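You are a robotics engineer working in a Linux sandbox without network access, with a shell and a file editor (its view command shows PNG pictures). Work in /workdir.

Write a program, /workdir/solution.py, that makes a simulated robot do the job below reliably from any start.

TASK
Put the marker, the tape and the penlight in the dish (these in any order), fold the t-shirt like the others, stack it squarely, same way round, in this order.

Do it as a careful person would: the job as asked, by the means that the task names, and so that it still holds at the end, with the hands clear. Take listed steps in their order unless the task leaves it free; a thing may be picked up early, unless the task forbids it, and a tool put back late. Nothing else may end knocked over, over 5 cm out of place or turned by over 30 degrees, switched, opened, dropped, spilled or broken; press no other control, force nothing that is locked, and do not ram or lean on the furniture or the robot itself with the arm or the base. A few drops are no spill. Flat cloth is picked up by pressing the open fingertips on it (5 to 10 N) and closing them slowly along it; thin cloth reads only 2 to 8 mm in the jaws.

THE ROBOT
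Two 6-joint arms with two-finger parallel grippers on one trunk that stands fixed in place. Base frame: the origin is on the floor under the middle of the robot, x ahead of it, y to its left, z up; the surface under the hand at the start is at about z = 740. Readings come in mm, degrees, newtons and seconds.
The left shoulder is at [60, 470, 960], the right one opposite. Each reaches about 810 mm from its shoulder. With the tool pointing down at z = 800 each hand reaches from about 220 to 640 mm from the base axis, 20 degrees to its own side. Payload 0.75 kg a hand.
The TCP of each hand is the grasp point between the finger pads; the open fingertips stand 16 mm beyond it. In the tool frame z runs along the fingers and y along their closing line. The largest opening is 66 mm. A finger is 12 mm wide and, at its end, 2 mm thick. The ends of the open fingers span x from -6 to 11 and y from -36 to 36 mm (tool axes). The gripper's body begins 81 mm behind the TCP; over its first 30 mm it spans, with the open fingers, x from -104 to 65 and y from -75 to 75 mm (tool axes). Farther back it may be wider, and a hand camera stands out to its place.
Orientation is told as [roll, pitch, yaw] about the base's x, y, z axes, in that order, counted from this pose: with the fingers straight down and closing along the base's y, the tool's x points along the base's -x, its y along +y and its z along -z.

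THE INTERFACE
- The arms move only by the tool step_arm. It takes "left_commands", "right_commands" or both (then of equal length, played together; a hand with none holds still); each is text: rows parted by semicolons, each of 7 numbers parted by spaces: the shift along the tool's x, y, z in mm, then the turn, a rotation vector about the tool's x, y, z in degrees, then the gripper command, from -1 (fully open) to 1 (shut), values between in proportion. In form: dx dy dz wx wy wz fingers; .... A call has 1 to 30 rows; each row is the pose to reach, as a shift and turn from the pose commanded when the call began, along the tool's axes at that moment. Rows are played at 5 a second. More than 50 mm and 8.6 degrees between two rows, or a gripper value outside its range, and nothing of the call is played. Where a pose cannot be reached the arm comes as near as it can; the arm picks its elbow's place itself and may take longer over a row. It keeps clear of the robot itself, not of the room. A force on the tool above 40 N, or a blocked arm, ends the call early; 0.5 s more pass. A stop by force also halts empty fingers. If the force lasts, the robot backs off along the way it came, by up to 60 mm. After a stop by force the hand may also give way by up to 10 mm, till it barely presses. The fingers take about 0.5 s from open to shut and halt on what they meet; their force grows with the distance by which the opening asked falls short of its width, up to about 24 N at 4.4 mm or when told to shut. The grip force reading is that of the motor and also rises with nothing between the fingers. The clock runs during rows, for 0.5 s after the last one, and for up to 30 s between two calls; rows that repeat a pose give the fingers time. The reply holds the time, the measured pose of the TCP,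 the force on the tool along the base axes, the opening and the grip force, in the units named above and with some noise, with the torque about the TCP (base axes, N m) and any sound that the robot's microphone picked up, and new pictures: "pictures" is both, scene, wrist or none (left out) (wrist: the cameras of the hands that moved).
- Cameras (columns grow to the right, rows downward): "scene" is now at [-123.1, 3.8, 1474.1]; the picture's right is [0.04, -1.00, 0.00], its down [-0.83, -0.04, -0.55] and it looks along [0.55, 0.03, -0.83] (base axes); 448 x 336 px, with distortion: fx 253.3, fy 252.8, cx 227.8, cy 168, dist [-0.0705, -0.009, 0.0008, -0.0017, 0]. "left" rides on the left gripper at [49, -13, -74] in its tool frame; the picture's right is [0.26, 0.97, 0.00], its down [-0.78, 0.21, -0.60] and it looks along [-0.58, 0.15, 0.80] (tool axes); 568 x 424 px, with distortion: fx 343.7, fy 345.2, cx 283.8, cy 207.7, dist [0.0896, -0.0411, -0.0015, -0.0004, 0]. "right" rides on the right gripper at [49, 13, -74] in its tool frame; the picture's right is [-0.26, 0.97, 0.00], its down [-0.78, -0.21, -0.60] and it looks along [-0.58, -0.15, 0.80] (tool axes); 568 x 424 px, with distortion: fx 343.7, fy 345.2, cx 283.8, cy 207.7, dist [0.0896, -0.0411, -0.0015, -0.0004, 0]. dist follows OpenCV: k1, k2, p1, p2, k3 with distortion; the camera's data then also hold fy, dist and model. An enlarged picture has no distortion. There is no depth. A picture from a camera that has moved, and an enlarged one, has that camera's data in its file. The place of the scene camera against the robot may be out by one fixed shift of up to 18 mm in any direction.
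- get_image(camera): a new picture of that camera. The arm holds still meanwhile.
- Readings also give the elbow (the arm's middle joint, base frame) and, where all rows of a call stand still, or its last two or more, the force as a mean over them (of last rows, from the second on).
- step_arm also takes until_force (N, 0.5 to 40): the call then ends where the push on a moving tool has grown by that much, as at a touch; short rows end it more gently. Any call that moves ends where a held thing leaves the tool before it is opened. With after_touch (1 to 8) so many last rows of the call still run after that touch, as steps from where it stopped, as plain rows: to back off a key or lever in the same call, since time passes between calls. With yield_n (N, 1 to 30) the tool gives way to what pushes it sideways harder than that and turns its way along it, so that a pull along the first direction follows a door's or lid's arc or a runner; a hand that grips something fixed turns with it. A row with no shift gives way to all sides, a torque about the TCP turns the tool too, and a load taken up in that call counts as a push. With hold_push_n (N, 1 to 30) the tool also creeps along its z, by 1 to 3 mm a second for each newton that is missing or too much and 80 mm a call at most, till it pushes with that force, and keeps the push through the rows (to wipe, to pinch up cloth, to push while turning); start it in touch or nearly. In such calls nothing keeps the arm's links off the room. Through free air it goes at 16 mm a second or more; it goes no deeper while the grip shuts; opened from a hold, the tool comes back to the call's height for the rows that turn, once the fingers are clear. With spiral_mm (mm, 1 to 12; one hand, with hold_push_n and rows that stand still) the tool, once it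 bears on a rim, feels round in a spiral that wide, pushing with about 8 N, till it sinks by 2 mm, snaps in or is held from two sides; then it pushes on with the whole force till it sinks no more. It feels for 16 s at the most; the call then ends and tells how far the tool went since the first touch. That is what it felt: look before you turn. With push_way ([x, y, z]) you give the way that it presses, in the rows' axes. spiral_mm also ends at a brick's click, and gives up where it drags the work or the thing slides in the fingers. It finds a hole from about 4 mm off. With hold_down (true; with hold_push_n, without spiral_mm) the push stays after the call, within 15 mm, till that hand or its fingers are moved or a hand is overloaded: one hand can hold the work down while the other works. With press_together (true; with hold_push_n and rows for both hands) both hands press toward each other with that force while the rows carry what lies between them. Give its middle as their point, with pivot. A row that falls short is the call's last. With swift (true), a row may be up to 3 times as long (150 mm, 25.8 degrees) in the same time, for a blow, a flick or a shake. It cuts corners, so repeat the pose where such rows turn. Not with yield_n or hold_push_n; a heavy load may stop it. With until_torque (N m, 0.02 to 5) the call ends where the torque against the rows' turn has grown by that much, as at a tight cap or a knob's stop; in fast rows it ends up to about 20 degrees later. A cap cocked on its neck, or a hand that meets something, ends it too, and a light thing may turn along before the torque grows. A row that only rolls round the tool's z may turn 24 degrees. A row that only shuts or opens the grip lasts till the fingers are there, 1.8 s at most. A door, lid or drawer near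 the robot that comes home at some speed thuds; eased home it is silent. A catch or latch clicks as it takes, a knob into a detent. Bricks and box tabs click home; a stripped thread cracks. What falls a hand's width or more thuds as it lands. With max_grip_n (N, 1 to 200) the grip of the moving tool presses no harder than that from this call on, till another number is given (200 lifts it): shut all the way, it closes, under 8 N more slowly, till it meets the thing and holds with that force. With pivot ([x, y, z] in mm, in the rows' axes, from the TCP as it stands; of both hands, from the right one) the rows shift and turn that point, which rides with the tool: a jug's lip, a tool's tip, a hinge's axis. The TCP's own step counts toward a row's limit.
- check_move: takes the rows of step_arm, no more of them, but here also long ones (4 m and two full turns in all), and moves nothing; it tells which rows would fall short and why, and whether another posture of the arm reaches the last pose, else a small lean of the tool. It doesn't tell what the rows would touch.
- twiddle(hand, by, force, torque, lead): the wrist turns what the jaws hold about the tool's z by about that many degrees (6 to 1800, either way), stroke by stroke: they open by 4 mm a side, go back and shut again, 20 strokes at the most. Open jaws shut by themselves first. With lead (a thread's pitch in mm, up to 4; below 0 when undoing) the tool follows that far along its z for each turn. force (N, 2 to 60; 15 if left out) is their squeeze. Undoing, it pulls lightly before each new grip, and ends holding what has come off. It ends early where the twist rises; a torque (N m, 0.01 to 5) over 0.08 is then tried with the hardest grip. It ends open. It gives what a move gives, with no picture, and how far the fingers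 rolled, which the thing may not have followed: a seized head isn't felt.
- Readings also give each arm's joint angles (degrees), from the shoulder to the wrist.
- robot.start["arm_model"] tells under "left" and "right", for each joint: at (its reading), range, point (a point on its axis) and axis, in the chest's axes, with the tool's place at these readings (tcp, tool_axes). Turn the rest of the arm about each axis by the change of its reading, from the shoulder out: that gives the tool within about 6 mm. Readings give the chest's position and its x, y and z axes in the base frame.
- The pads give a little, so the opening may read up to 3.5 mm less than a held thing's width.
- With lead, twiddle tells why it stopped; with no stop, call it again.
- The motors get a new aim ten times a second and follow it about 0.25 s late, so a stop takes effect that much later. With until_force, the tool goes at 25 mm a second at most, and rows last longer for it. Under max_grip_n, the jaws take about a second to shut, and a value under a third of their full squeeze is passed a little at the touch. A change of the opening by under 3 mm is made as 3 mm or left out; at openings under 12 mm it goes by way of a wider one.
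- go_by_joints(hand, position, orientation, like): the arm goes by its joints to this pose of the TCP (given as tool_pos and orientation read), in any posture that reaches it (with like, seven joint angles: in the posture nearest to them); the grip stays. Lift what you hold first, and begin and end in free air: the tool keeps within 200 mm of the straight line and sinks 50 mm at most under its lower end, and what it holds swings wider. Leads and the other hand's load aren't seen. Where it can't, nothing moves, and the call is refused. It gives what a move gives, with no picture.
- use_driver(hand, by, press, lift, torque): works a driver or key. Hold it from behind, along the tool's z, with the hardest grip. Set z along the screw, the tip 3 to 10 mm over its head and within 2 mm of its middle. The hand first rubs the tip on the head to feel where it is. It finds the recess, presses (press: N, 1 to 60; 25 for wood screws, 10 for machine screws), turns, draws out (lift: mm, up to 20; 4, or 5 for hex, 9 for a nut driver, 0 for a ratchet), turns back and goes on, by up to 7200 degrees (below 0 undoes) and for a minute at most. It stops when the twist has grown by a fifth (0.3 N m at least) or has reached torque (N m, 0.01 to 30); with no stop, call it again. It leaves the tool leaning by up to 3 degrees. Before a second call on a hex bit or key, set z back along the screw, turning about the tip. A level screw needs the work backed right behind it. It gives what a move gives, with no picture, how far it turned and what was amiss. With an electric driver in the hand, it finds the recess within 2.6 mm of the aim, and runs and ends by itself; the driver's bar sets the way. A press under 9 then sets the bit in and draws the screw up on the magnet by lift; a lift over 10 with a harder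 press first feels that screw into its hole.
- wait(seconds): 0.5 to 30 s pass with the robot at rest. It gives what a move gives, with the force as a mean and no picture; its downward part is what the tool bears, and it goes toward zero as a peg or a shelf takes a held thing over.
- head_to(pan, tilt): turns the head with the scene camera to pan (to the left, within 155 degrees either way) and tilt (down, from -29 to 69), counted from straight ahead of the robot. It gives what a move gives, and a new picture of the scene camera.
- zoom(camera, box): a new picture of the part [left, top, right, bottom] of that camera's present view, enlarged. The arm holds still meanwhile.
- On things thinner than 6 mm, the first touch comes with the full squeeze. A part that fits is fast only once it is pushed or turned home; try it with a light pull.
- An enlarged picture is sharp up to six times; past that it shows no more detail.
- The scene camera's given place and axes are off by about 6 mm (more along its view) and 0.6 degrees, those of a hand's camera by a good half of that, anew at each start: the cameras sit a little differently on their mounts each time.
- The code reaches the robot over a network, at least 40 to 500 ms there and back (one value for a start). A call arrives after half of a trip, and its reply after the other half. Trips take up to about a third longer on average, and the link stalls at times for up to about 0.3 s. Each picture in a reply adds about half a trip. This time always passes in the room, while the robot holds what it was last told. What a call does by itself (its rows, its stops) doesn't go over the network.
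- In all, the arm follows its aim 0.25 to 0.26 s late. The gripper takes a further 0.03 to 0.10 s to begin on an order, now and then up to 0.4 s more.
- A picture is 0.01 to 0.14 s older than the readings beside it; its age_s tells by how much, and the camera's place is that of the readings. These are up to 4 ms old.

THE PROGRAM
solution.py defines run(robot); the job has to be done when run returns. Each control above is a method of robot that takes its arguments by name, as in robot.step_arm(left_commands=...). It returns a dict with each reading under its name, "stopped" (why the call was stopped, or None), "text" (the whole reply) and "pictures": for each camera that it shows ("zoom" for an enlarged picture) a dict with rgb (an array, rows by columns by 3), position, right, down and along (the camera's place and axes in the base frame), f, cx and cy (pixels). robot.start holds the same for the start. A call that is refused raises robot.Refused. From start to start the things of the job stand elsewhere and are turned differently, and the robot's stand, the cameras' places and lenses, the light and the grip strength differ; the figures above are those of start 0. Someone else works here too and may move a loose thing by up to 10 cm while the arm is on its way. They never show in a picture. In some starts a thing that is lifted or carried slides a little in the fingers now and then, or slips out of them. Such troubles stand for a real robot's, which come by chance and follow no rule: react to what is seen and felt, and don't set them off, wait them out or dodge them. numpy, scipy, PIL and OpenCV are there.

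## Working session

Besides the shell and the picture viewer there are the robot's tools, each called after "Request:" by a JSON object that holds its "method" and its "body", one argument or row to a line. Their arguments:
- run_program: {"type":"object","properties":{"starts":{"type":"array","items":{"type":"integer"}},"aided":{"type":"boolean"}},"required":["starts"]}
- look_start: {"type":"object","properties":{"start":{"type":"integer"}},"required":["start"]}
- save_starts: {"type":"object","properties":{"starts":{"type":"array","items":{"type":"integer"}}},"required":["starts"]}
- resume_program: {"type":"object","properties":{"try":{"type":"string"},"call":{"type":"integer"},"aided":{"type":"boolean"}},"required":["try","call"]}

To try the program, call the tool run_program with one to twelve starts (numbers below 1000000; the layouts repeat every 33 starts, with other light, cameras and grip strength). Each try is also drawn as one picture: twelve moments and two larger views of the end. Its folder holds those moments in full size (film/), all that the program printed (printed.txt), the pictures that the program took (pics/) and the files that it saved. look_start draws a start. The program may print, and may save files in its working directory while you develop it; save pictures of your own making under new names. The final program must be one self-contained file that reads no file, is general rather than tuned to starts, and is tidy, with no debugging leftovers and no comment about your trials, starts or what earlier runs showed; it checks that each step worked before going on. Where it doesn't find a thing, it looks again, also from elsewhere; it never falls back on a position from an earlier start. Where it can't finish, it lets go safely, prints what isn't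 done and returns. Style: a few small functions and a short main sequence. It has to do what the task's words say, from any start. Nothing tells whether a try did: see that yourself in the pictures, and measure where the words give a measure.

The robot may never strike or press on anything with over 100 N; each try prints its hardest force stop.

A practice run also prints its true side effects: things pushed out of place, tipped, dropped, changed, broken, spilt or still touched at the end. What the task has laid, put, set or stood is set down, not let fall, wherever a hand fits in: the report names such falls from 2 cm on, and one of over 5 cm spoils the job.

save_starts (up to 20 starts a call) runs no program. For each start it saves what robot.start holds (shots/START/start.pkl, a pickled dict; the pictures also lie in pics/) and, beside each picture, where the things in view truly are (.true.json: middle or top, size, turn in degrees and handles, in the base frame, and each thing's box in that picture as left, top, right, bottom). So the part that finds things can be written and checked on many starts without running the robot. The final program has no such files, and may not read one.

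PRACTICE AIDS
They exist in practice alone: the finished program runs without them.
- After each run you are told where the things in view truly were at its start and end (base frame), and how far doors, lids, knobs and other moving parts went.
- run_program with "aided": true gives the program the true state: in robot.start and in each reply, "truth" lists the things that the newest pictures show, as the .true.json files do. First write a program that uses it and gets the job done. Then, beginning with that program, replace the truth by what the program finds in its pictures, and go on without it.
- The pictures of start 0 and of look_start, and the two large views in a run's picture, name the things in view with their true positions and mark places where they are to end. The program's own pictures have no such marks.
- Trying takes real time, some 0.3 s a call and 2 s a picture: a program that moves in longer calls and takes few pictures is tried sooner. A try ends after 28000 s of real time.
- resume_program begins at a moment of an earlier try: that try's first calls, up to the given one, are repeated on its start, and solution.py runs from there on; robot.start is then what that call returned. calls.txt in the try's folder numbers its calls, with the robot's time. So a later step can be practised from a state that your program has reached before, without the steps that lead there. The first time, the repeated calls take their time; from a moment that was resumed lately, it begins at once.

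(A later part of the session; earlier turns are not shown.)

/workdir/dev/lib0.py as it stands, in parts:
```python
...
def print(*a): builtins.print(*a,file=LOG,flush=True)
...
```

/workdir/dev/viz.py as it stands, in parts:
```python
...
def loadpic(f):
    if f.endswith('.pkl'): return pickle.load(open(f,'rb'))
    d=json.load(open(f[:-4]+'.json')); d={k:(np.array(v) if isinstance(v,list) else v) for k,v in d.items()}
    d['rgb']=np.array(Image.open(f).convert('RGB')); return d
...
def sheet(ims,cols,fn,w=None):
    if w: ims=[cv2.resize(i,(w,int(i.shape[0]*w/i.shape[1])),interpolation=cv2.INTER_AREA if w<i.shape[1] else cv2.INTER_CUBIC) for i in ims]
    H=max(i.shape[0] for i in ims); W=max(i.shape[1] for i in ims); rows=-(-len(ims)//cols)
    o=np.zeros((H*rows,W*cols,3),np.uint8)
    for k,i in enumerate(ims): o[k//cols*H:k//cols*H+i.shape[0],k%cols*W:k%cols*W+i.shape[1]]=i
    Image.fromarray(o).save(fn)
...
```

```bash
cd /workdir; grep -v "out of reach" runs/017_start7/log.txt | cut -c1-300 | sed -n 20,40p; cat runs/017_start7/calls.txt | cut -c1-140 | sed -n 60,140p
```

```text
[ 231]  lifted True 16.6
[ 248]  set [419.   0.] 108 [-0.6  3.3  1.6] 16.6
[ 303] pick left marker [427.  -6.] 100 (array([424.,  -6.]), 100, 20) {'centre': [425.0, -8.0, 754.0], 'yaw': 100.0}
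[ 327]  down [1.5 0.3] [-2.4 -0.1 -2.6]
[ 360]  lifted True 16.4
[ 427]  set [294. 411.] 3 [-1.3  2.6 -0.4] 16.6
[ 441] items done 197.5 [[-35, -4, 0, 91, 1, 93, -35], [-35, -5, 0, 91, 0, 94, -35]]
[ 442] init {'own': [[283, 83, 752], [167, 363, 700], [588, 477, 745], [310, 27, 747]], 'nec': [609.0, 140.0, 756.0], 'top': 804.0, 'cor': [[573, 498, 742], [167, 363, 700], [285, 33, 742], [651, 170, 742]]} [[382, -536, 769, -89.0], [400, -543, 749, -91.0]]
[ 442]  shirt [617. 144.] -31.0 369 28
[ 481]  press {'right': ([7.1, -98.9, 115.5], 10.4)}
[ 505] freed {'own': [[283, 83, 752], [167, 363, 700], [588, 477, 745], [310, 27, 747]], 'nec': [609.0, 140.0, 756.0], 'top': 804.0, 'cor': [[573, 498, 742], [167, 363, 700], [285, 33, 742], [651, 170, 742]]} [[382, -536, 769, -89.0], [400, -543, 749, -91.0]]
[ 505]  hem 28 {'left': array([518., 464., 740.]), 'right': array([221., 187., 740.])} [[17, 1, 0, 104, 0, 74, -72], [16, 1, 0, 104, 1, 73, -73]]
[ 542]  press {'left': ([-2.8, -5.1, 65.0], 3.2), 'right': ([16.2, -80.8, 98.7], 3.6)}
[ 543]  pinch {'left': 0.0, 'right': 0.0} t 279.6
[ 552] freed {'own': [[283, 83, 752], [167, 363, 700], [588, 477, 745], [310, 27, 747]], 'nec': [609.0, 140.0, 756.0], 'top': 804.0, 'cor': [[573, 498, 742], [167, 363, 700], [285, 33, 742], [651, 170, 742]]} [[382, -536, 769, -89.0], [400, -543, 749, -91.0]]
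[ 552]  hem 30 {'left': array([519., 466., 740.]), 'right': array([222., 189., 740.])} [[17, 3, 0, 103, 0, 73, -72], [18, 2, 0, 105, 1, 73, -71]]
[ 588]  press {'left': ([-1.9, -5.2, 64.6], 3.5), 'right': ([19.8, -87.6, 98.1], 2.3)}
[ 589]  pinch {'left': 0.0, 'right': 0.0} t 317.4
[ 598] freed {'own': [[283, 83, 752], [167, 363, 700], [588, 477, 745], [310, 27, 747]], 'nec': [609.0, 140.0, 756.0], 'top': 804.0, 'cor': [[573, 498, 742], [167, 363, 700], [285, 33, 742], [651, 170, 742]]} [[382, -536, 769, -89.0], [400, -543, 749, -91.0]]
[ 598]  hem 28 {'left': array([518., 464., 740.]), 'right': array([221., 187., 740.])} [[17, 2, 0, 103, 0, 73, -72], [17, 1, 0, 105, 1, 73, -72]]
[ 634]  press {'left': ([-2.7, -5.7, 71.4], 3.0), 'right': ([16.1, -84.4, 109.4], 6.7)}
60 85.8 s step_arm
61 87.1 s step_arm
62 87.5 s zoom
63 89.4 s step_arm
64 91.0 s step_arm
65 92.3 s step_arm
66 92.8 s zoom
67 96.9 s step_arm
68 98.4 s step_arm
69 100.0 s step_arm
70 101.5 s step_arm
71 103.9 s step_arm
72 105.2 s step_arm
73 106.6 s step_arm
74 107.1 s zoom
75 107.7 s zoom
76 111.3 s step_arm
77 111.7 s zoom
78 113.3 s step_arm
79 114.7 s step_arm
80 115.2 s zoom
81 116.7 s step_arm
82 118.1 s step_arm
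83 120.3 s step_arm
84 121.6 s step_arm
85 122.1 s zoom
86 125.6 s step_arm
87 126.9 s step_arm
88 128.4 s step_arm
89 129.7 s step_arm
90 132.3 s step_arm
91 133.7 s step_arm
92 134.9 s step_arm
93 135.3 s zoom
94 135.9 s zoom
95 138.0 s step_arm
96 138.3 s zoom
97 139.8 s step_arm
98 141.4 s step_arm
99 141.8 s zoom
100 143.2 s step_arm
101 144.8 s step_arm
102 146.3 s step_arm
103 147.6 s step_arm
104 151.7 s step_arm
105 152.9 s step_arm
106 154.4 s step_arm
107 155.7 s step_arm
108 157.2 s step_arm
109 158.7 s step_arm
110 160.1 s step_arm
111 163.8 s step_arm
112 164.2 s zoom
113 164.8 s zoom
114 165.4 s zoom
115 169.4 s step_arm
116 169.8 s zoom
117 171.4 s step_arm
118 172.7 s step_arm
119 173.1 s zoom
120 175.3 s step_arm
121 177.1 s step_arm
122 178.4 s step_arm
123 178.8 s zoom
124 182.7 s step_arm
125 184.0 s step_arm
126 185.5 s step_arm
127 186.9 s step_arm
128 189.2 s step_arm
129 190.7 s step_arm
130 191.9 s step_arm
131 192.3 s zoom
132 195.0 s step_arm
133 195.4 s zoom
134 196.0 s zoom
135 197.5 s step_arm
136 198.0 s zoom
137 202.8 s step_arm
138 204.0 s step_arm
139 205.1 s step_arm
140 206.2 s step_arm
```

```bash
cd /workdir/dev; python3 row.py 017 7 pick_marker,hand_marker,in_marker,init 4 360; cp out/b.png out/b1.png; python3 row.py 017 12 pick_tape,hand_tape 2 600; cp out/b.png out/b2.png; python3 - <<'E'
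import cv2,numpy as np,glob
from viz import *
ims=[]
for f in ['08_pick_marker','09_hand_marker','10_pick_marker','11_hand_marker']:
    p=loadpic('../runs/017_start7/%s.pkl'%f); ims.append(cv2.resize(p['rgb'],(480,360)))
for f in ['01_hand_tape','02_pick_tape','03_hand_tape','05_hand_tape']:
    p=loadpic('../runs/017_start12/%s.pkl'%f); ims.append(cv2.resize(p['rgb'],(480,360)))
sheet(ims,4,'out/c.png')
E
```

```text
(no output)
```

View /workdir/dev/out/c.png

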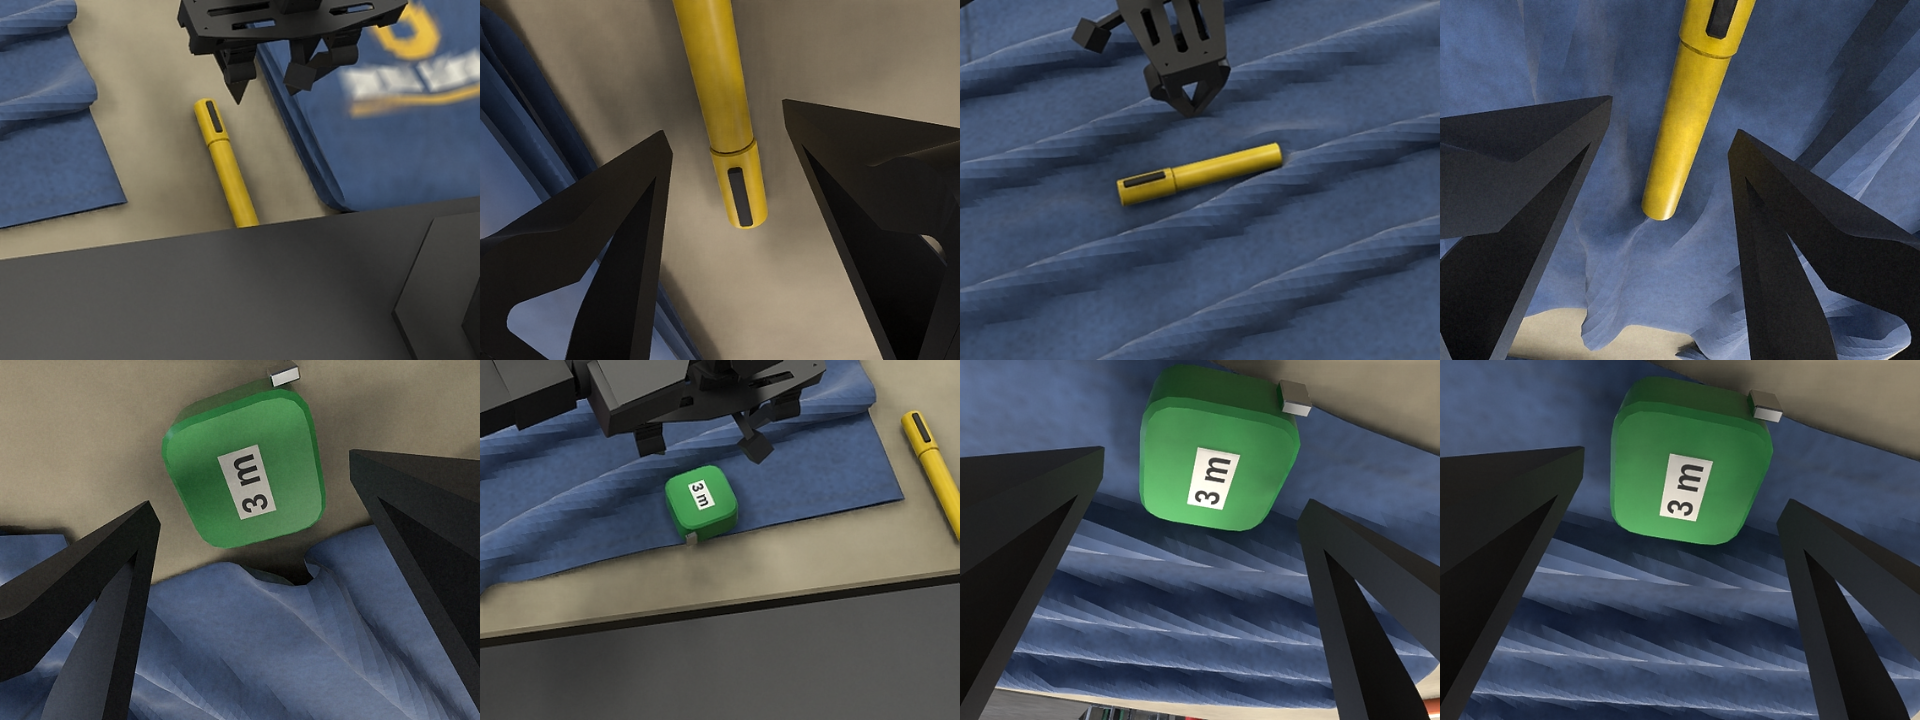

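View /workdir/dev/out/b1.png

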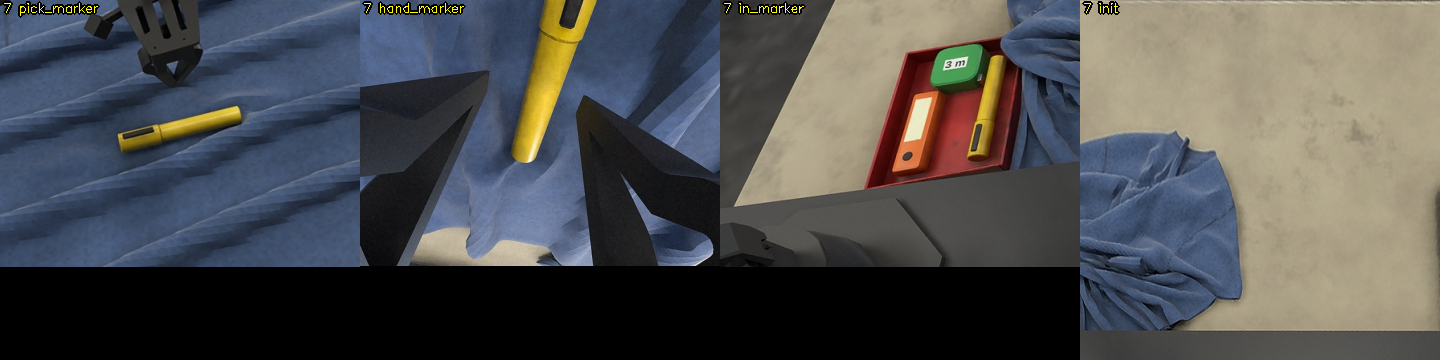

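```bash
cd /workdir/dev; python3 row.py 017 0,1,5,8,2,9,10,11,3,20 in_tape,in_penlight,in_marker 6 300; for s in 0 1 5 8 2 9 10 11 3 20; do echo "== $s"; grep -E "^\[ *[0-9]+\] (dish|pick| set| down|STOP)" ../runs/017_start$s/log.txt | cut -c8-200 | grep -v "changed by as much" | awk 'NR<=17'; done
```

```text
== 0
dish [318. 387.] 166 396.4189654155139 [319.0, 389.0, 755.0]
pick right tape [ 432. -344.] 108 (array([ 431., -344.]), 108, 26) {'centre': [431.0, -345.0, 753.0], 'yaw': -73.0}
 down [2.  0.6] [-2.  -1.  -1.4]
 set [415.  -2.] 197 [ 0.2  0.1 -2.2] 52.2
pick left tape [420.  -1.] 105 (array([417.,  -1.]), 105, 26) {'centre': [414.0, -1.0, 756.0], 'yaw': -164.0}
 down [-3.5 -0.9] [-0.3 -1.1  3.1]
 set [372. 375.] -15 [-2.8  0.9  2.7] 53.4
pick left penlight [621. 332.] 115 (array([620., 332.]), 114, 19) {'centre': [623.0, 333.0, 749.0], 'yaw': 114.0}
 down [0.9 0.4] [-0.7 -0.5  0.6]
 set [300. 433.] -15 [-0.  -2.3 -0.1] 29.2
pick right marker [ 277. -327.] 168 (array([ 277., -327.]), 167, 20) {'centre': [273.0, -326.0, 751.0], 'yaw': -13.0}
 down [-0.3 -1.5] [ 0.3  0.3 -0.3]
 set [415.  -2.] 107 [-0.3 -0.2 -1.1] 16.6
pick left marker [417.  -8.] 110 (array([415.,  -8.]), 110, 20) {'centre': [416.0, -7.0, 755.0], 'yaw': 110.0}
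 down [-1.5 -0.6] [ 1.4  0.6 -0. ]
 set [305. 349.] -16 [ 1.8  1.9 -0. ] 16.6
dish [313. 308.] 166 301.4522705078125 [312.0, 311.0, 755.0]
== 1
dish [306. 393.] 179 395.58451842041745 [308.0, 388.0, 755.0]
pick right tape [ 462. -350.] 82 (array([ 460., -349.]), 82, 26) {'centre': [462.0, -349.0, 753.0], 'yaw': -96.0}
 down [ 2.8 -0.4] [-2.1  0.6  0.5]
 set [411.   2.] 197 [ 0.1  1.3 -0.1] 52.4
pick left tape [411.  12.] 107 (array([409.,  12.]), 110, 26) {'centre': [405.0, 10.0, 756.0], 'yaw': -161.0}
 down [-0.8 -0.3] [-1.8  1.6  1.2]
STOP 80.9 stopped in row 1 (left hand): the held thing left the tool; the commanded pose is now the measured one 13 [] {'left': (array([335., 396., 786.]), array([  72., -381.,    3.]))}
pick left tape [406.  15.] 106 (array([402.,  14.]), 106, 26) {'centre': [399.0, 13.0, 756.0], 'yaw': -163.0}
 down [-0.7 -0.2] [ 0.5  0.1 -1.3]
 set [359. 395.] -1 [-3.5 -0.7  0.3] 53.2
pick left penlight [542. 393.] 178 (array([542., 392.]), 178, 19) {'centre': [543.0, 386.0, 749.0], 'yaw': -2.0}
 down [-0.3 -8.7] [-2.2 -0.   0. ]
STOP 124.7 stopped in row 3 (left hand): the force on the tool passed its limit at 40 N (the readings are from after the stop); the commanded pose is now the measured one 3 [] {'left': (array([
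 set [276. 434.] -1 [ 5.8 -9.8  5.1] 29.2
pick right marker [ 330. -344.] 28 (array([ 331., -346.]), 28, 20) {'centre': [333.0, -344.0, 751.0], 'yaw': 27.0}
 down [ 1.  -1.9] [-0.5  0.7  0.1]
 set [411.   2.] 107 [ 0.7 -0.2 -0.5] 16.2
== 5
dish [315. 385.] 10 395.74461450699613 [316.0, 389.0, 755.0]
pick right tape [ 472. -360.] 161 (array([ 471., -360.]), 161, 26) {'centre': [470.0, -362.0, 753.0], 'yaw': -109.0}
 down [0.9 2.5] [-1.3 -2.  -0.9]
 set [413.  -4.] 197 [-0.2  0.8 -1.2] 53.8
pick left tape [420.  -8.] 108 (array([417.,  -8.]), 108, 26) {'centre': [417.0, -9.0, 756.0], 'yaw': -73.0}
 down [-1.5 -0.5] [-0.4 -3.  12.5]
pick left tape [420.  -8.] 109 (array([417.,  -8.]), 109, 26) {'centre': [417.0, -9.0, 756.0], 'yaw': -73.0}
 down [-0.8 -0.3] [-0.7  1.2  0.2]
 set [369. 397.] 10 [-2. -1.  1.] 51.6
pick left penlight [562. 379.] 179 (array([565., 379.]), 179, 19) {'centre': [568.0, 382.0, 749.0], 'yaw': -2.0}
 down [0.  1.8] [-0.5 -0.9  0.6]
STOP 93.3 stopped in row 2 (left hand): the force on the tool passed its limit at 41 N (the readings are from after the stop); the commanded pose is now the measured one 3 [] {'left': (array([2
 set [281. 420.] 9 [ 9.7 -9.1 10.3] 29.0
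pick right marker [ 281. -353.] 4 (array([ 282., -354.]), 5, 20) {'centre': [279.0, -356.0, 751.0], 'yaw': 4.0}
 down [-0.2  2.9] [-1.1 -1.8 -1.9]
 set [413.  -4.] 107 [-0.5 -1.1 -4. ] 16.6
pick left marker [410. -15.] 111 (array([407., -15.]), 110, 20) {'centre': [408.0, -15.0, 753.0], 'yaw': 110.0}
== 8
dish [361. 380.] 173 393.32692351499117 [362.0, 389.0, 755.0]
pick right tape [ 477. -343.] 95 (array([ 476., -343.]), 96, 26) {'centre': [476.0, -343.0, 753.0], 'yaw': -84.0}
 down [0. 0.] [-1.2  0.4 -1.1]
 set [413.  -4.] 197 [0.9 0.6 1.8] 51.9
pick left tape [424.  -7.] 108 (array([419.,  -8.]), 109, 26) {'centre': [415.0, -6.0, 756.0], 'yaw': -162.0}
 down [-4.9 -1.7] [ 0.8 -1.   5.6]
STOP 74.9 stopped in row 5 (left hand): the held thing left the tool; the commanded pose is now the measured one 13 [] {'left': (array([390., 379., 786.]), array([  14., -255.,    8.]))}
pick left tape [415.  40.] 113 (array([413.,  40.]), 113, 26) {'centre': [409.0, 42.0, 756.0], 'yaw': -157.0}
 down [-4.2 -1.8] [-2.1  1.5  0.7]
 set [416. 376.] -7 [-3.  -0.7  1.2] 53.4
pick left penlight [556. 365.] 61 (array([555., 365.]), 60, 19) {'centre': [559.0, 372.0, 749.0], 'yaw': -119.0}
 down [ 1.7 -1. ] [-1.8  0.6 -0.6]
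STOP 114.4 stopped in row 3 (left hand): the force on the tool passed its limit at 42 N (the readings are from after the stop); the commanded pose is now the measured one 3 [] {'left': (array([
 set [337. 424.] -8 [  9.  -10.1   8.2] 29.1
pick right marker [ 295. -341.] 149 (array([ 296., -342.]), 148, 20) {'centre': [296.0, -342.0, 751.0], 'yaw': -32.0}
 down [0.6 1. ] [-0.3 -0.2 -0.4]
 set [413.  -4.] 107 [ 0.8 -0.   0.4] 16.0
== 2
dish [404. 394.] 10 396.53955890476516 [404.0, 391.0, 755.0]
pick right tape [ 510. -368.] 129 (array([ 509., -368.]), 129, 26) {'centre': [511.0, -370.0, 753.0], 'yaw': -51.0}
 down [-2.2 -1.8] [-0.4  0.4  1.6]
 set [401.  14.] 198 [1.8 0.  1.1] 52.4
pick left tape [410.  13.] 107 (array([407.,  13.]), 108, 26) {'centre': [406.0, 11.0, 756.0], 'yaw': 17.0}
 down [2.3 0.7] [-1.5  0.5  0.4]
 set [457. 407.] 10 [-2.7 -0.6 -0.7] 54.2
pick left penlight [605. 351.] 158 (array([604., 351.]), 157, 19) {'centre': [606.0, 350.0, 749.0], 'yaw': 158.0}
 down [0.3 0.7] [ 0.2 -0.6  5.7]
 set [368. 430.] 10 [13.1 -8.2  9.9] 29.1
pick right marker [ 389. -337.] 4 (array([ 388., -338.]), 4, 20) {'centre': [390.0, -339.0, 751.0], 'yaw': 3.0}
 down [ 0.2 -2.4] [-0.5  1.   0.4]
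 set [401.  14.] 108 [-4.1  0.7 -4. ] 15.5
pick left marker [402.  14.] 106 (array([399.,  14.]), 106, 20) {'centre': [401.0, 12.0, 754.0], 'yaw': 105.0}
 down [3.8 1.1] [-2.8  0.6  0.6]
 set [399. 365.] 8 [-1.1  4.2  1.9] 16.4
dish [391. 302.] 5 289.0499572753906 [392.0, 298.0, 755.0]
== 9
dish [320. 392.] 176 395.8029113834367 [321.0, 391.0, 755.0]
pick right tape [ 470. -341.] 87 (array([ 469., -340.]), 88, 26) {'centre': [469.0, -342.0, 753.0], 'yaw': -92.0}
 down [-2.3  0.1] [ 0.1 -0.5 -1.2]
 set [413.  -2.] 197 [ 0.8 -0.1  0. ] 51.3
pick left tape [421.  -1.] 106 (array([418.,  -0.]), 106, 26) {'centre': [416.0, -2.0, 756.0], 'yaw': -163.0}
 down [0.8 0.2] [-2.2  0.5 -2.9]
 set [374. 391.] -4 [-2.7 -1.2  0.9] 53.4
pick left penlight [600. 339.] 176 (array([601., 339.]), 177, 19) {'centre': [603.0, 339.0, 749.0], 'yaw': 177.0}
 down [0. 1.] [-0.7  0.3  3.6]
 set [294. 434.] -4 [ 5.2 -6.5  3.3] 29.4
pick right marker [ 306. -332.] 157 (array([ 306., -332.]), 157, 20) {'centre': [306.0, -332.0, 751.0], 'yaw': -23.0}
 down [1.2 3. ] [-2.4 -1.6 -1.2]
 set [413.  -2.] 107 [ 0.1  0.2 -0.5] 16.8
pick left marker [415.  -2.] 107 (array([412.,  -2.]), 107, 20) {'centre': [413.0, -2.0, 755.0], 'yaw': 107.0}
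 down [3.1 0.9] [-0.1  1.3 -0.4]
 set [311. 358.] -6 [0.4 2.  0.8] 16.5
dish [321. 305.] 179 295.1308288574219 [321.0, 304.0, 755.0]
== 10
dish [303. 385.] 179 396.06091339160923 [306.0, 388.0, 755.0]
pick right tape [ 455. -360.] 102 (array([ 455., -360.]), 102, 26) {'centre': [455.0, -359.0, 753.0], 'yaw': -78.0}
 down [-0.8 -0.2] [-0.2 -0.7 -0.1]
 set [411.  -4.] 197 [-0.7 -0.2 -0.4] 51.4
pick left tape [410.   1.] 107 (array([406.,   1.]), 109, 26) {'centre': [403.0, 4.0, 756.0], 'yaw': -162.0}
 down [-2.8 -0.9] [ 0.7 -0.7  5.1]
 set [360. 387.] -1 [-0.7 -1.8  6.2] 53.4
pick left penlight [504. 358.] 10 (array([503., 358.]), 10, 19) {'centre': [507.0, 360.0, 749.0], 'yaw': 9.0}
 down [-0.1  0.4] [-0.4 -0.  -0.4]
STOP 95.2 stopped in row 3 (left hand): the force on the tool passed its limit at 40 N (the readings are from after the stop); the commanded pose is now the measured one 3 [] {'left': (array([2
 set [274. 426.] -1 [ 7.6 -9.8  6.6] 29.1
pick right marker [ 320. -364.] 174 (array([ 321., -364.]), 174, 20) {'centre': [321.0, -360.0, 751.0], 'yaw': -7.0}
 down [0.  0.4] [-0.1 -0.3 -1.1]
 set [411.  -4.] 107 [0.8 0.8 0.7] 16.3
pick left marker [405.   0.] 107 (array([403.,  -0.]), 108, 20) {'centre': [405.0, 4.0, 755.0], 'yaw': 107.0}
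 down [0.3 0.1] [-0.5  1.6 -0.6]
 set [300. 342.] -1 [-1.7  2.7  0.6] 16.5
== 11
dish [322. 390.] 167 396.27369343995605 [323.0, 386.0, 755.0]
pick right tape [ 450. -333.] 82 (array([ 448., -333.]), 82, 26) {'centre': [450.0, -333.0, 753.0], 'yaw': -97.0}
 down [ 0.9 -0.1] [-0.9 -0.7 -1.7]
 set [413.  -2.] 197 [-0.9 -0.3 -0.2] 51.5
pick left tape [415.   3.] 106 (array([414.,   3.]), 108, 26) {'centre': [410.0, 0.0, 756.0], 'yaw': -162.0}
 down [2.5 0.8] [-3.  -0.3  3.2]
 set [376. 381.] -13 [-1.4 -0.3  3.7] 53.6
pick left penlight [518. 432.] 70 (array([518., 431.]), 70, 19) {'centre': [519.0, 427.0, 749.0], 'yaw': 70.0}
 down [ 2.1 -0.8] [-3.4 -0.3 -0.8]
 set [303. 436.] -14 [ 2.6 -1.9 -1.5] 29.3
pick right marker [ 272. -319.] 11 (array([ 272., -320.]), 11, 20) {'centre': [270.0, -320.0, 751.0], 'yaw': 10.0}
 down [-0.1  0.5] [-1.3 -1.2 -0.1]
 set [413.  -2.] 107 [-1.6 -0.7 -2.8] 16.7
pick left marker [411.   1.] 108 (array([408.,   1.]), 108, 20) {'centre': [410.0, -1.0, 755.0], 'yaw': 108.0}
 down [6.2 2. ] [ 1.5 -2.4  5.5]
 set [307. 358.] -14 [2.4 3.2 2.3] 16.7
dish [310. 290.] 162 282.5533447265625 [309.0, 288.0, 755.0]
== 3
dish [412. 384.] 13 395.9867779115643 [414.0, 393.0, 755.0]
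pick right tape [ 495. -372.] 98 (array([ 495., -372.]), 99, 26) {'centre': [497.0, -373.0, 753.0], 'yaw': -81.0}
 down [1.2 0.2] [1.1 0.  2.5]
 set [395.  18.] 198 [ 5.4 -0.4  5.6] 51.5
pick left tape [406.  15.] 103 (array([404.,  15.]), 104, 26) {'centre': [400.0, 18.0, 756.0], 'yaw': -164.0}
 down [-6.4 -1.6] [ 0.4 -1.6 12. ]
pick left tape [407.  15.] 105 (array([403.,  15.]), 105, 26) {'centre': [400.0, 18.0, 756.0], 'yaw': -164.0}
 down [-4.9 -1.3] [ 0.2  0.1 14.6]
pick left tape [407.  15.] 102 (array([403.,  15.]), 105, 26) {'centre': [400.0, 18.0, 756.0], 'yaw': -164.0}
 down [-5.7 -1.5] [-2.   0.4  7.9]
 set [456. 397.] 13 [ 0.2 -3.8  6.3] 53.6
pick left penlight [579. 353.] 132 (array([578., 352.]), 130, 19) {'centre': [583.0, 362.0, 749.0], 'yaw': -50.0}
 down [5.7 4.9] [-0.1  1.2  0.1]
 set [373. 416.] 13 [ 2.2 -1.9  0.5] 29.4
pick right marker [ 370. -355.] 158 (array([ 370., -355.]), 158, 20) {'centre': [372.0, -355.0, 751.0], 'yaw': -23.0}
 down [-0.3 -0.7] [-0.  -0.9  0.6]
 set [395.  18.] 108 [1.6 2.  1. ] 16.4
== 20
dish [306. 333.] 161 343.70155419093624 [306.0, 335.0, 755.0]
pick right tape [ 400. -392.] 72 (array([ 399., -391.]), 73, 26) {'centre': [401.0, -389.0, 753.0], 'yaw': -107.0}
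 down [-0.6  0.2] [ 1.3  0.4 -0.3]
 set [389.  22.] 197 [-0.1 -1.1  1.2] 51.7
pick left tape [389.  30.] 106 (array([385.,  29.]), 108, 26) {'centre': [383.0, 30.0, 756.0], 'yaw': -162.0}
 down [-6.1 -1.9] [-0.   1.2  9. ]
pick left tape [389.  30.] 103 (array([387.,  30.]), 105, 26) {'centre': [383.0, 30.0, 756.0], 'yaw': -162.0}
 down [0. 0.] [-0.   0.5 -0.8]
 set [358. 318.] -19 [-5.4  1.7 -0.4] 53.8
pick left penlight [439. 268.] 87 (array([439., 268.]), 86, 19) {'centre': [442.0, 269.0, 749.0], 'yaw': -94.0}
 down [-1.7  0.1] [-2.  -0.4 -0.6]
 set [291. 381.] -19 [ 1.6 -1.7  0.7] 29.2
pick right marker [ 279. -382.] 176 (array([ 279., -382.]), 176, 20) {'centre': [279.0, -379.0, 751.0], 'yaw': -5.0}
 down [0.  0.5] [ 0.2  0.5 -1.1]
 set [389.  22.] 107 [-0.   0.4 -0.5] 15.8
pick left marker [386.  29.] 111 (array([383.,  28.]), 110, 20) {'centre': [386.0, 30.0, 755.0], 'yaw': 110.0}
 down [-3.  -1.1] [-0.1  0.4  4.5]
```

View /workdir/dev/out/b.png

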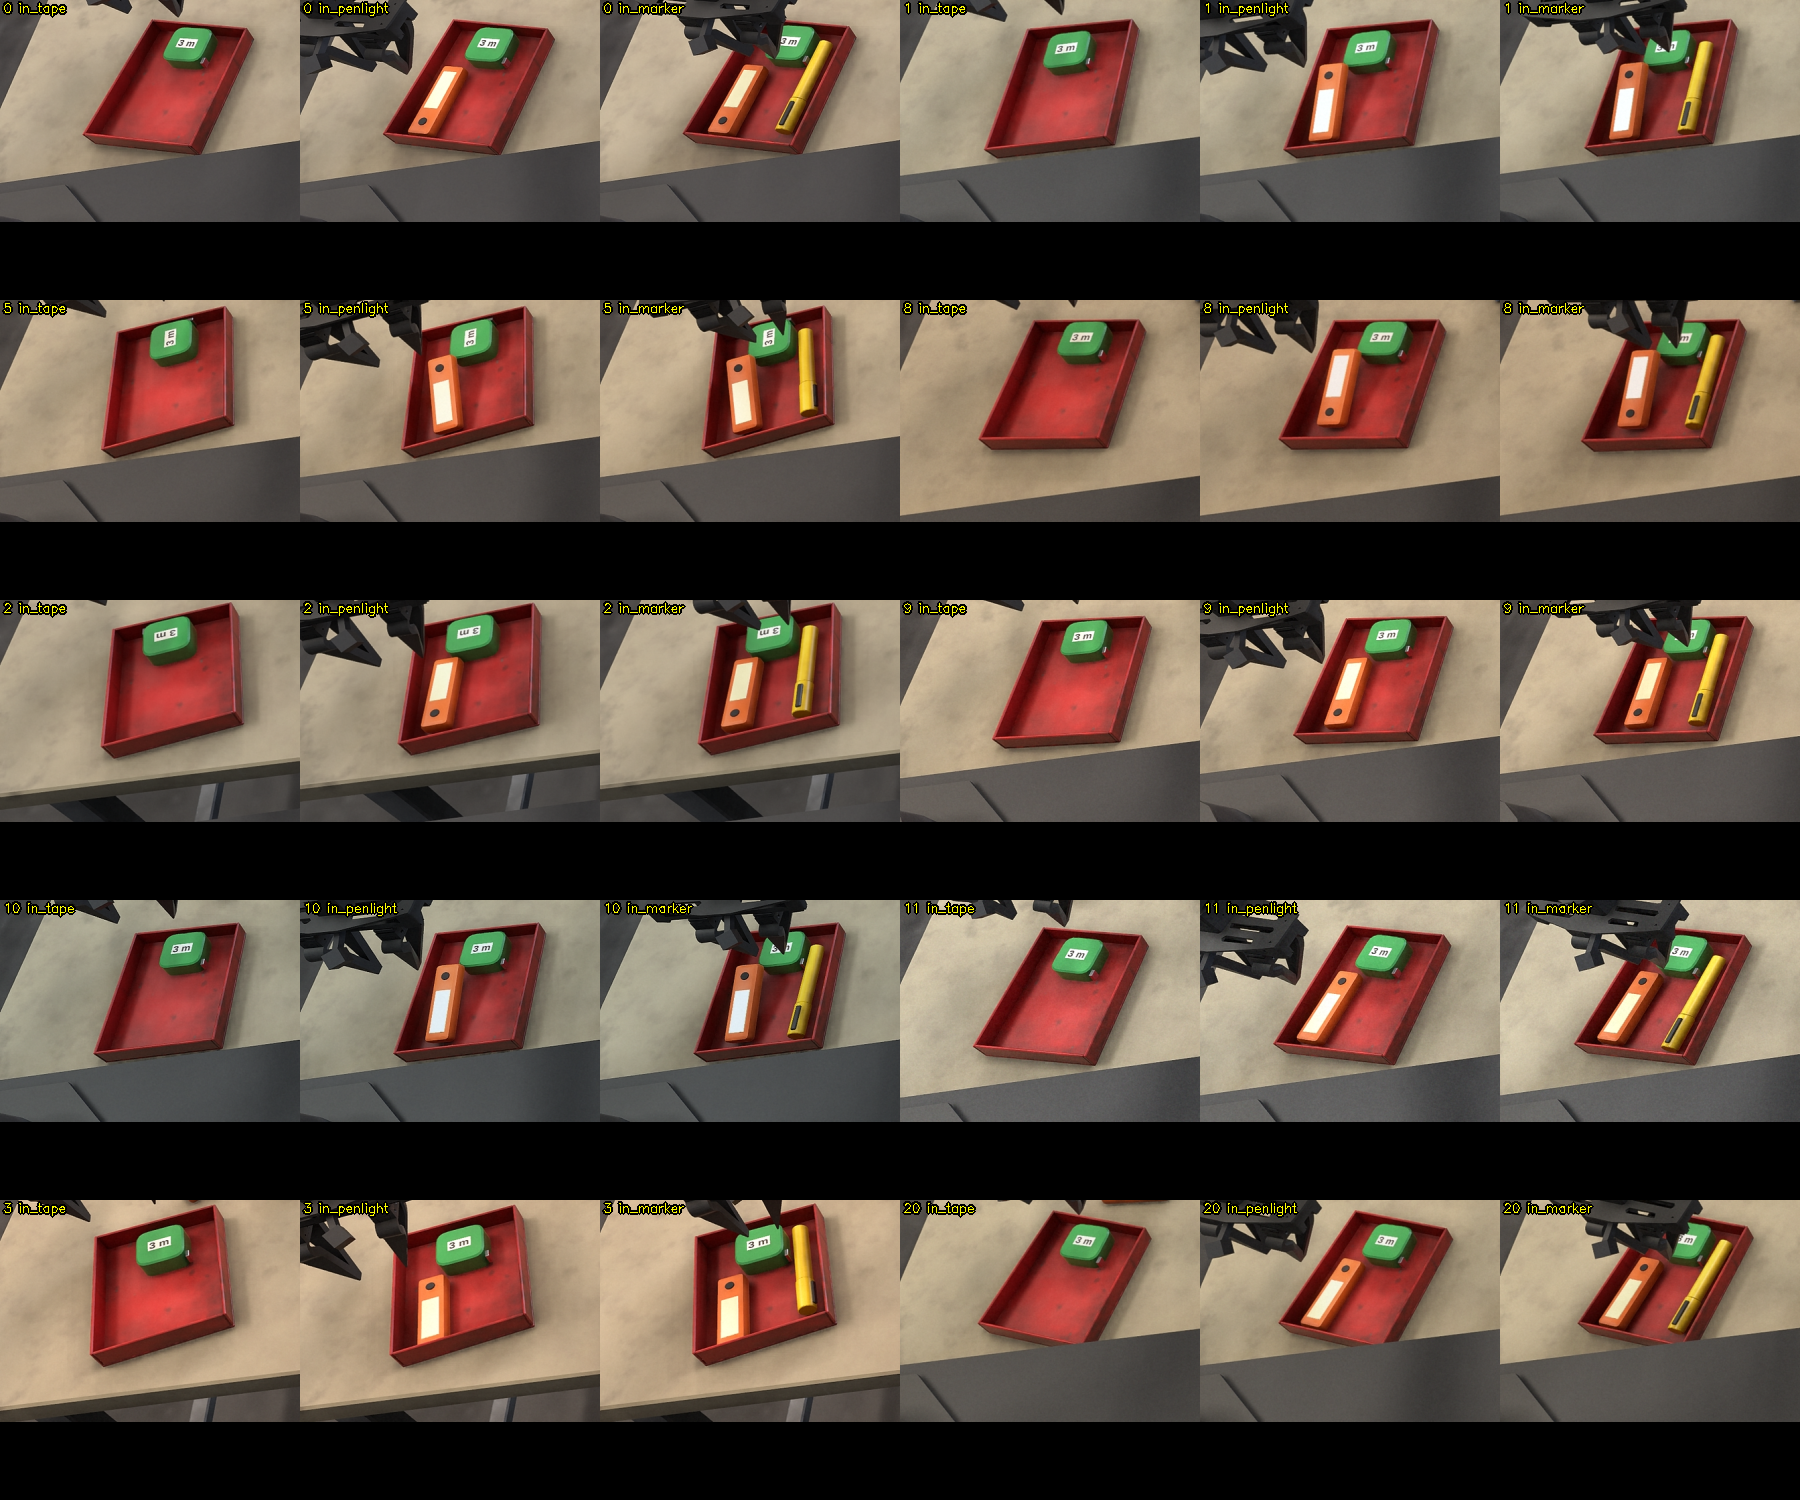

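```bash
cd /workdir/dev; ls ../shots | tr '\n' ' '; cat viz.py | head -30; cat > jaw.py <<'E'
from viz import *
import pickle,re,sys
from scipy.spatial.transform import Rotation
sys.path.insert(0,'.')
src=open('src/a_base.py').read(); G={}; exec(src,G)
DOWN=G['DOWN']
def mount(s,hand):
    st=pickle.load(open(f'../shots/{s}/start.pkl','rb')); p=st['pictures'][hand]
    A=Rotation.from_euler('xyz',st[hand+'_orientation'],degrees=True).as_matrix()@DOWN
    return A.T@(np.array(p['position'])-st[hand+'_tool_pos']), A.T@np.array([p['right'],p['down'],p['along']]).T
ims=[]
for s in [0,1,5,8,2,7,9,10,11,3,12,20]:
    log=open(f'../runs/017_start{s}/log.txt').read()
    picks=re.findall(r'pick (\w+) (\w+) .*\n.*down (\[.*?\]) (\[.*?\])',log)
    fs=sorted(glob.glob(f'../runs/017_start{s}/[0-9]*_hand_*.pkl'))
    for (hand,name,aside,res),f in list(zip(picks,fs))[:7]:
        p=loadpic(f); t,C=mount(s,hand)
        q={**p,'position':t,'right':C[:,0],'down':C[:,1],'along':C[:,2]}
        rgb=cv2.GaussianBlur(p['rgb'],(0,0),1).astype(int)
        dark=(rgb.max(2)<70)&(np.ptp(rgb,axis=2)<16)
        o=G['patches'](dark)[:2]
        pts=np.concatenate([G['on_plane'](q,x,16) for x in o]) if o else np.zeros((0,2))
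        pts=pts[(pts[:,0]>0)&(pts[:,0]<25)&(abs(pts[:,1])<45)]
        L,R=pts[pts[:,1]<0],pts[pts[:,1]>0]
        if len(L) and len(R): print(s,hand,name,aside,res,'mid %.1f gap %.1f x %.1f %.1f'%((L[:,1].max()+R[:,1].min())/2,R[:,1].min()-L[:,1].max(),L[:,0].max(),R[:,0].max()),np.round(t))
        else: print(s,hand,name,'none')
E
python3 jaw.py
```

```text
0 1 10 11 12 13 14 15 16 17 18 19 2 20 21 22 23 24 25 26 27 28 29 3 30 31 32 4 5 6 7 8 9 import pickle,json,sys,glob,numpy as np,cv2
from PIL import Image
def loadpic(f):
    if f.endswith('.pkl'): return pickle.load(open(f,'rb'))
    d=json.load(open(f[:-4]+'.json')); d={k:(np.array(v) if isinstance(v,list) else v) for k,v in d.items()}
    d['rgb']=np.array(Image.open(f).convert('RGB')); return d
def project(p,P):
    d=np.asarray(P,float)-p['position']; z=d@p['along']; z=np.where(z>1,z,np.nan)
    x=d@p['right']/z; y=d@p['down']/z
    if 'dist' in p:
        k1,k2,p1,p2,k3=p['dist']; r=x*x+y*y; r=np.where(r<2,r,np.nan); f=1+k1*r+k2*r*r+k3*r**3
        x,y=x*f+2*p1*x*y+p2*(r+2*x*x),y*f+p1*(r+2*y*y)+2*p2*x*y
    return np.stack([p['cx']+p['f']*x,p['cy']+p.get('fy',p['f'])*y],-1)
def ortho(pics,z=742,xr=(100,1050),yr=(-850,750),res=1.25,grid=True):
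    xs=np.arange(xr[1],xr[0],-res); ys=np.arange(yr[1],yr[0],-res)
    X,Y=np.meshgrid(xs,ys,indexing='ij'); out=np.zeros(X.shape+(3,),np.uint8)
    for p in pics:
        uv=np.nan_to_num(project(p,np.stack([X,Y,X*0+z],-1)),nan=-9).astype(np.float32)-0.0
        h,w=p['rgb'].shape[:2]; ok=(uv[...,0]>=0)&(uv[...,0]<w-1)&(uv[...,1]>=0)&(uv[...,1]<h-1)
        out[ok]=cv2.remap(p['rgb'],uv[...,0],uv[...,1],cv2.INTER_CUBIC)[ok]
    if grid:
        g=out.copy()
        for x in range(int(np.ceil(xr[0]/100))*100,xr[1],100):
            r=int((xr[1]-x)/res); cv2.line(g,(0,r),(g.shape[1],r),(255,255,255),1); cv2.putText(out,str(x),(2,r-2),0,.4,(255,255,0),1); cv2.putText(g,str(x),(2,r-2),0,.4,(255,255,0),1)
        for y in range(int(np.ceil(yr[0]/100))*100,yr[1],100):
            c=int((yr[1]-y)/res); cv2.line(g,(c,0),(c,g.shape[0]),(255,255,255),1); cv2.putText(out,str(y),(c+2,12),0,.4,(255,255,0),1); cv2.putText(g,str(y),(c+2,12),0,.4,(255,255,0),1)
        out=cv2.addWeighted(out,.75,g,.25,0)
    return out
def sheet(ims,cols,fn,w=None):
    if w: ims=[cv2.resize(i,(w,int(i.shape[0]*w/i.shape[1])),interpolation=cv2.INTER_AREA if w<i.shape[1] else cv2.INTER_CUBIC) for i in ims]
0 right tape [2.  0.6] [-2.  -1.  -1.4] mid -2.1 gap 69.0 x 7.6 8.0 [ 49.  13. -74.]
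0 left tape [-3.5 -0.9] [-0.3 -1.1  3.1] mid -1.0 gap 64.8 x 11.6 12.0 [ 50. -13. -75.]
0 left penlight none
0 right marker [-0.3 -1.5] [ 0.3  0.3 -0.3] mid -1.8 gap 59.3 x 2.8 3.5 [ 49.  13. -74.]
0 left marker [-1.5 -0.6] [ 1.4  0.6 -0. ] mid -0.9 gap 41.6 x 11.5 11.8 [ 50. -13. -75.]
1 right tape [ 2.8 -0.4] [-2.1  0.6  0.5] mid -0.6 gap 69.2 x 5.3 5.4 [ 49.  13. -74.]
1 left tape [-0.8 -0.3] [-1.8  1.6  1.2] mid -2.1 gap 67.3 x 11.3 11.8 [ 49. -15. -75.]
1 left tape [-0.7 -0.2] [ 0.5  0.1 -1.3] mid -2.1 gap 67.3 x 11.5 11.7 [ 49. -15. -75.]
1 left penlight [-0.3 -8.7] [-2.2 -0.   0. ] mid -10.1 gap 69.3 x 0.4 11.4 [ 49. -15. -75.]
1 right marker [ 1.  -1.9] [-0.5  0.7  0.1] mid 0.7 gap 46.7 x 4.8 3.4 [ 49.  13. -74.]
1 left marker [2.8 0.6] [-1.4 -0.2 -3. ] mid -2.1 gap 42.7 x 11.4 11.7 [ 49. -15. -75.]
5 right tape [0.9 2.5] [-1.3 -2.  -0.9] mid 1.2 gap 66.0 x 10.3 10.8 [ 48.  13. -74.]
5 left tape [-1.5 -0.5] [-0.4 -3.  12.5] mid -0.7 gap 61.7 x 8.1 6.8 [ 47. -14. -75.]
5 left tape [-0.8 -0.3] [-0.7  1.2  0.2] mid -0.6 gap 62.1 x 6.4 6.5 [ 47. -14. -75.]
5 left penlight none
5 right marker [-0.2  2.9] [-1.1 -1.8 -1.9] mid 3.1 gap 45.2 x 10.2 8.4 [ 48.  13. -74.]
5 left marker [0.8 0.3] [-1.8 -1.1  2.7] mid -0.5 gap 39.3 x 6.6 6.4 [ 47. -14. -75.]
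8 right tape [0. 0.] [-1.2  0.4 -1.1] mid 0.8 gap 64.8 x 6.9 7.6 [ 49.  13. -74.]
8 left tape [-4.9 -1.7] [ 0.8 -1.   5.6] mid 0.4 gap 64.5 x 2.6 2.7 [ 48. -14. -75.]
8 left tape [-4.2 -1.8] [-2.1  1.5  0.7] mid 0.5 gap 64.6 x 2.6 2.8 [ 48. -14. -75.]
8 left penlight [ 1.7 -1. ] [-1.8  0.6 -0.6] mid -0.3 gap 53.9 x 1.3 1.5 [ 48. -14. -75.]
8 right marker [0.6 1. ] [-0.3 -0.2 -0.4] mid 1.1 gap 40.6 x 7.2 7.5 [ 49.  13. -74.]
8 left marker [-0.9 -0.4] [-0.3  1.   1.5] mid 0.5 gap 41.1 x 2.8 2.6 [ 48. -14. -75.]
2 right tape [-2.2 -1.8] [-0.4  0.4  1.6] mid -4.6 gap 65.6 x 7.2 7.0 [ 48.  12. -74.]
2 left tape [2.3 0.7] [-1.5  0.5  0.4] mid 1.0 gap 68.7 x 5.2 5.1 [ 49. -11. -75.]
2 left penlight [0.3 0.7] [ 0.2 -0.6  5.7] mid 0.7 gap 55.3 x 5.1 4.7 [ 49. -11. -75.]
2 right marker [ 0.2 -2.4] [-0.5  1.   0.4] mid -3.9 gap 42.5 x 7.2 6.7 [ 48.  12. -74.]
2 left marker [3.8 1.1] [-2.8  0.6  0.6] mid 1.1 gap 44.2 x 5.3 25.0 [ 49. -11. -75.]
7 right tape [-2.3 -0.3] [2.1 1.  2. ] mid 2.1 gap 64.6 x 7.4 7.7 [ 49.  13. -74.]
7 left tape [-2.7 -0.6] [1.9 0.2 2.5] mid -3.5 gap 67.1 x 6.0 5.6 [ 47. -13. -75.]
7 left penlight [-3.2 -0.4] [ 1.8 -0.9  4.6] mid -3.2 gap 55.7 x 6.0 5.3 [ 47. -13. -75.]
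7 right marker [0.1 3.3] [-0.8  0.7  1.3] mid 2.8 gap 41.5 x 16.8 7.0 [ 49.  13. -74.]
7 left marker [1.5 0.3] [-2.4 -0.1 -2.6] mid -3.4 gap 42.9 x 6.1 5.5 [ 47. -13. -75.]
9 right tape [-2.3  0.1] [ 0.1 -0.5 -1.2] mid 2.2 gap 64.3 x 4.8 4.7 [ 49.  13. -74.]
9 left tape [0.8 0.2] [-2.2  0.5 -2.9] mid 0.1 gap 68.2 x 3.8 3.7 [ 49. -11. -76.]
9 left penlight [0. 1.] [-0.7  0.3  3.6] mid -1.0 gap 56.8 x 2.2 3.0 [ 49. -11. -76.]
9 right marker [1.2 3. ] [-2.4 -1.6 -1.2] mid 2.7 gap 40.6 x 4.9 4.4 [ 49.  13. -74.]
9 left marker [3.1 0.9] [-0.1  1.3 -0.4] mid 0.1 gap 44.3 x 3.7 3.6 [ 49. -11. -76.]
10 right tape [-0.8 -0.2] [-0.2 -0.7 -0.1] mid 0.3 gap 67.0 x 8.6 8.9 [ 48.  13. -74.]
10 left tape [-2.8 -0.9] [ 0.7 -0.7  5.1] mid 0.2 gap 66.3 x 8.5 8.7 [ 48. -12. -75.]
10 left penlight [-0.1  0.4] [-0.4 -0.  -0.4] mid -0.7 gap 53.8 x 7.4 8.4 [ 48. -12. -75.]
10 right marker [0.  0.4] [-0.1 -0.3 -1.1] mid 0.9 gap 43.3 x 8.6 8.5 [ 48.  13. -74.]
10 left marker [0.3 0.1] [-0.5  1.6 -0.6] mid 0.2 gap 42.1 x 8.6 8.7 [ 48. -12. -75.]
11 right tape [ 0.9 -0.1] [-0.9 -0.7 -1.7] mid 1.4 gap 61.2 x 9.1 9.3 [ 49.  13. -74.]
11 left tape [2.5 0.8] [-3.  -0.3  3.2] mid -1.3 gap 71.1 x 11.0 9.7 [ 48. -14. -75.]
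11 left penlight [ 2.1 -0.8] [-3.4 -0.3 -0.8] mid -4.4 gap 63.1 x 7.5 8.7 [ 48. -14. -75.]
11 right marker [-0.1  0.5] [-1.3 -1.2 -0.1] mid 2.0 gap 38.8 x 9.2 25.0 [ 49.  13. -74.]
11 left marker [6.2 2. ] [ 1.5 -2.4  5.5] mid -1.3 gap 45.8 x 10.4 9.8 [ 48. -14. -75.]
3 right tape [1.2 0.2] [1.1 0.  2.5] mid -0.6 gap 62.0 x 7.9 8.3 [ 49.  13. -74.]
3 left tape [-6.4 -1.6] [ 0.4 -1.6 12. ] mid -2.8 gap 66.0 x 8.7 8.7 [ 49. -14. -75.]
3 left tape [-4.9 -1.3] [ 0.2  0.1 14.6] mid -2.9 gap 65.9 x 8.6 8.8 [ 49. -14. -75.]
3 left tape [-5.7 -1.5] [-2.   0.4  7.9] mid -2.7 gap 66.4 x 8.6 8.5 [ 49. -14. -75.]
3 left penlight none
3 right marker [-0.3 -0.7] [-0.  -0.9  0.6] mid 1.3 gap 43.0 x 7.3 5.4 [ 49.  13. -74.]
3 left marker [-3.6 -1.2] [0.2 1.8 3.7] mid -2.7 gap 42.2 x 8.7 8.6 [ 49. -14. -75.]
12 right tape [-2.5  0.3] [ 0.8 -1.8 -0.3] mid 3.0 gap 67.6 x 6.8 7.3 [ 49.  13. -74.]
12 left tape [-1.3  5. ] [-0.2 -3.5 15.4] mid 3.1 gap 70.6 x 9.6 9.7 [ 50. -12. -75.]
12 left tape [-1.1  4.8] [-0.3 -2.7 14.4] mid 3.2 gap 70.6 x 9.8 9.9 [ 50. -12. -75.]
12 left tape [-1.   5.4] [ 1.3 -3.8 15.5] mid 3.1 gap 70.7 x 9.8 9.9 [ 50. -12. -75.]
12 left tape [-0.8  5.5] [ 0.8 -4.4 16.6] mid 3.2 gap 70.7 x 9.7 9.7 [ 50. -12. -75.]
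12 left tape [-0.6  5.8] [ 0.6 -3.5 17. ] mid 3.2 gap 70.7 x 9.7 9.9 [ 50. -12. -75.]
12 left tape [-0.5  5.5] [ 0.2 -2.8 16.2] mid 3.2 gap 70.6 x 9.9 9.9 [ 50. -12. -75.]
20 right tape [-0.6  0.2] [ 1.3  0.4 -0.3] mid 1.0 gap 63.5 x 7.3 7.7 [ 49.  13. -74.]
20 left tape [-6.1 -1.9] [-0.   1.2  9. ] mid -3.6 gap 71.8 x 16.3 15.9 [ 50. -14. -75.]
20 left tape [0. 0.] [-0.   0.5 -0.8] mid -3.5 gap 71.9 x 16.2 15.9 [ 50. -14. -75.]
20 left penlight [-1.7  0.1] [-2.  -0.4 -0.6] mid 4.8 gap 75.0 x 15.7 10.1 [ 50. -14. -75.]
20 right marker [0.  0.5] [ 0.2  0.5 -1.1] mid 2.0 gap 41.9 x 7.2 6.5 [ 49.  13. -74.]
20 left marker [-3.  -1.1] [-0.1  0.4  4.5] mid -3.5 gap 45.8 x 16.2 15.8 [ 50. -14. -75.]
```

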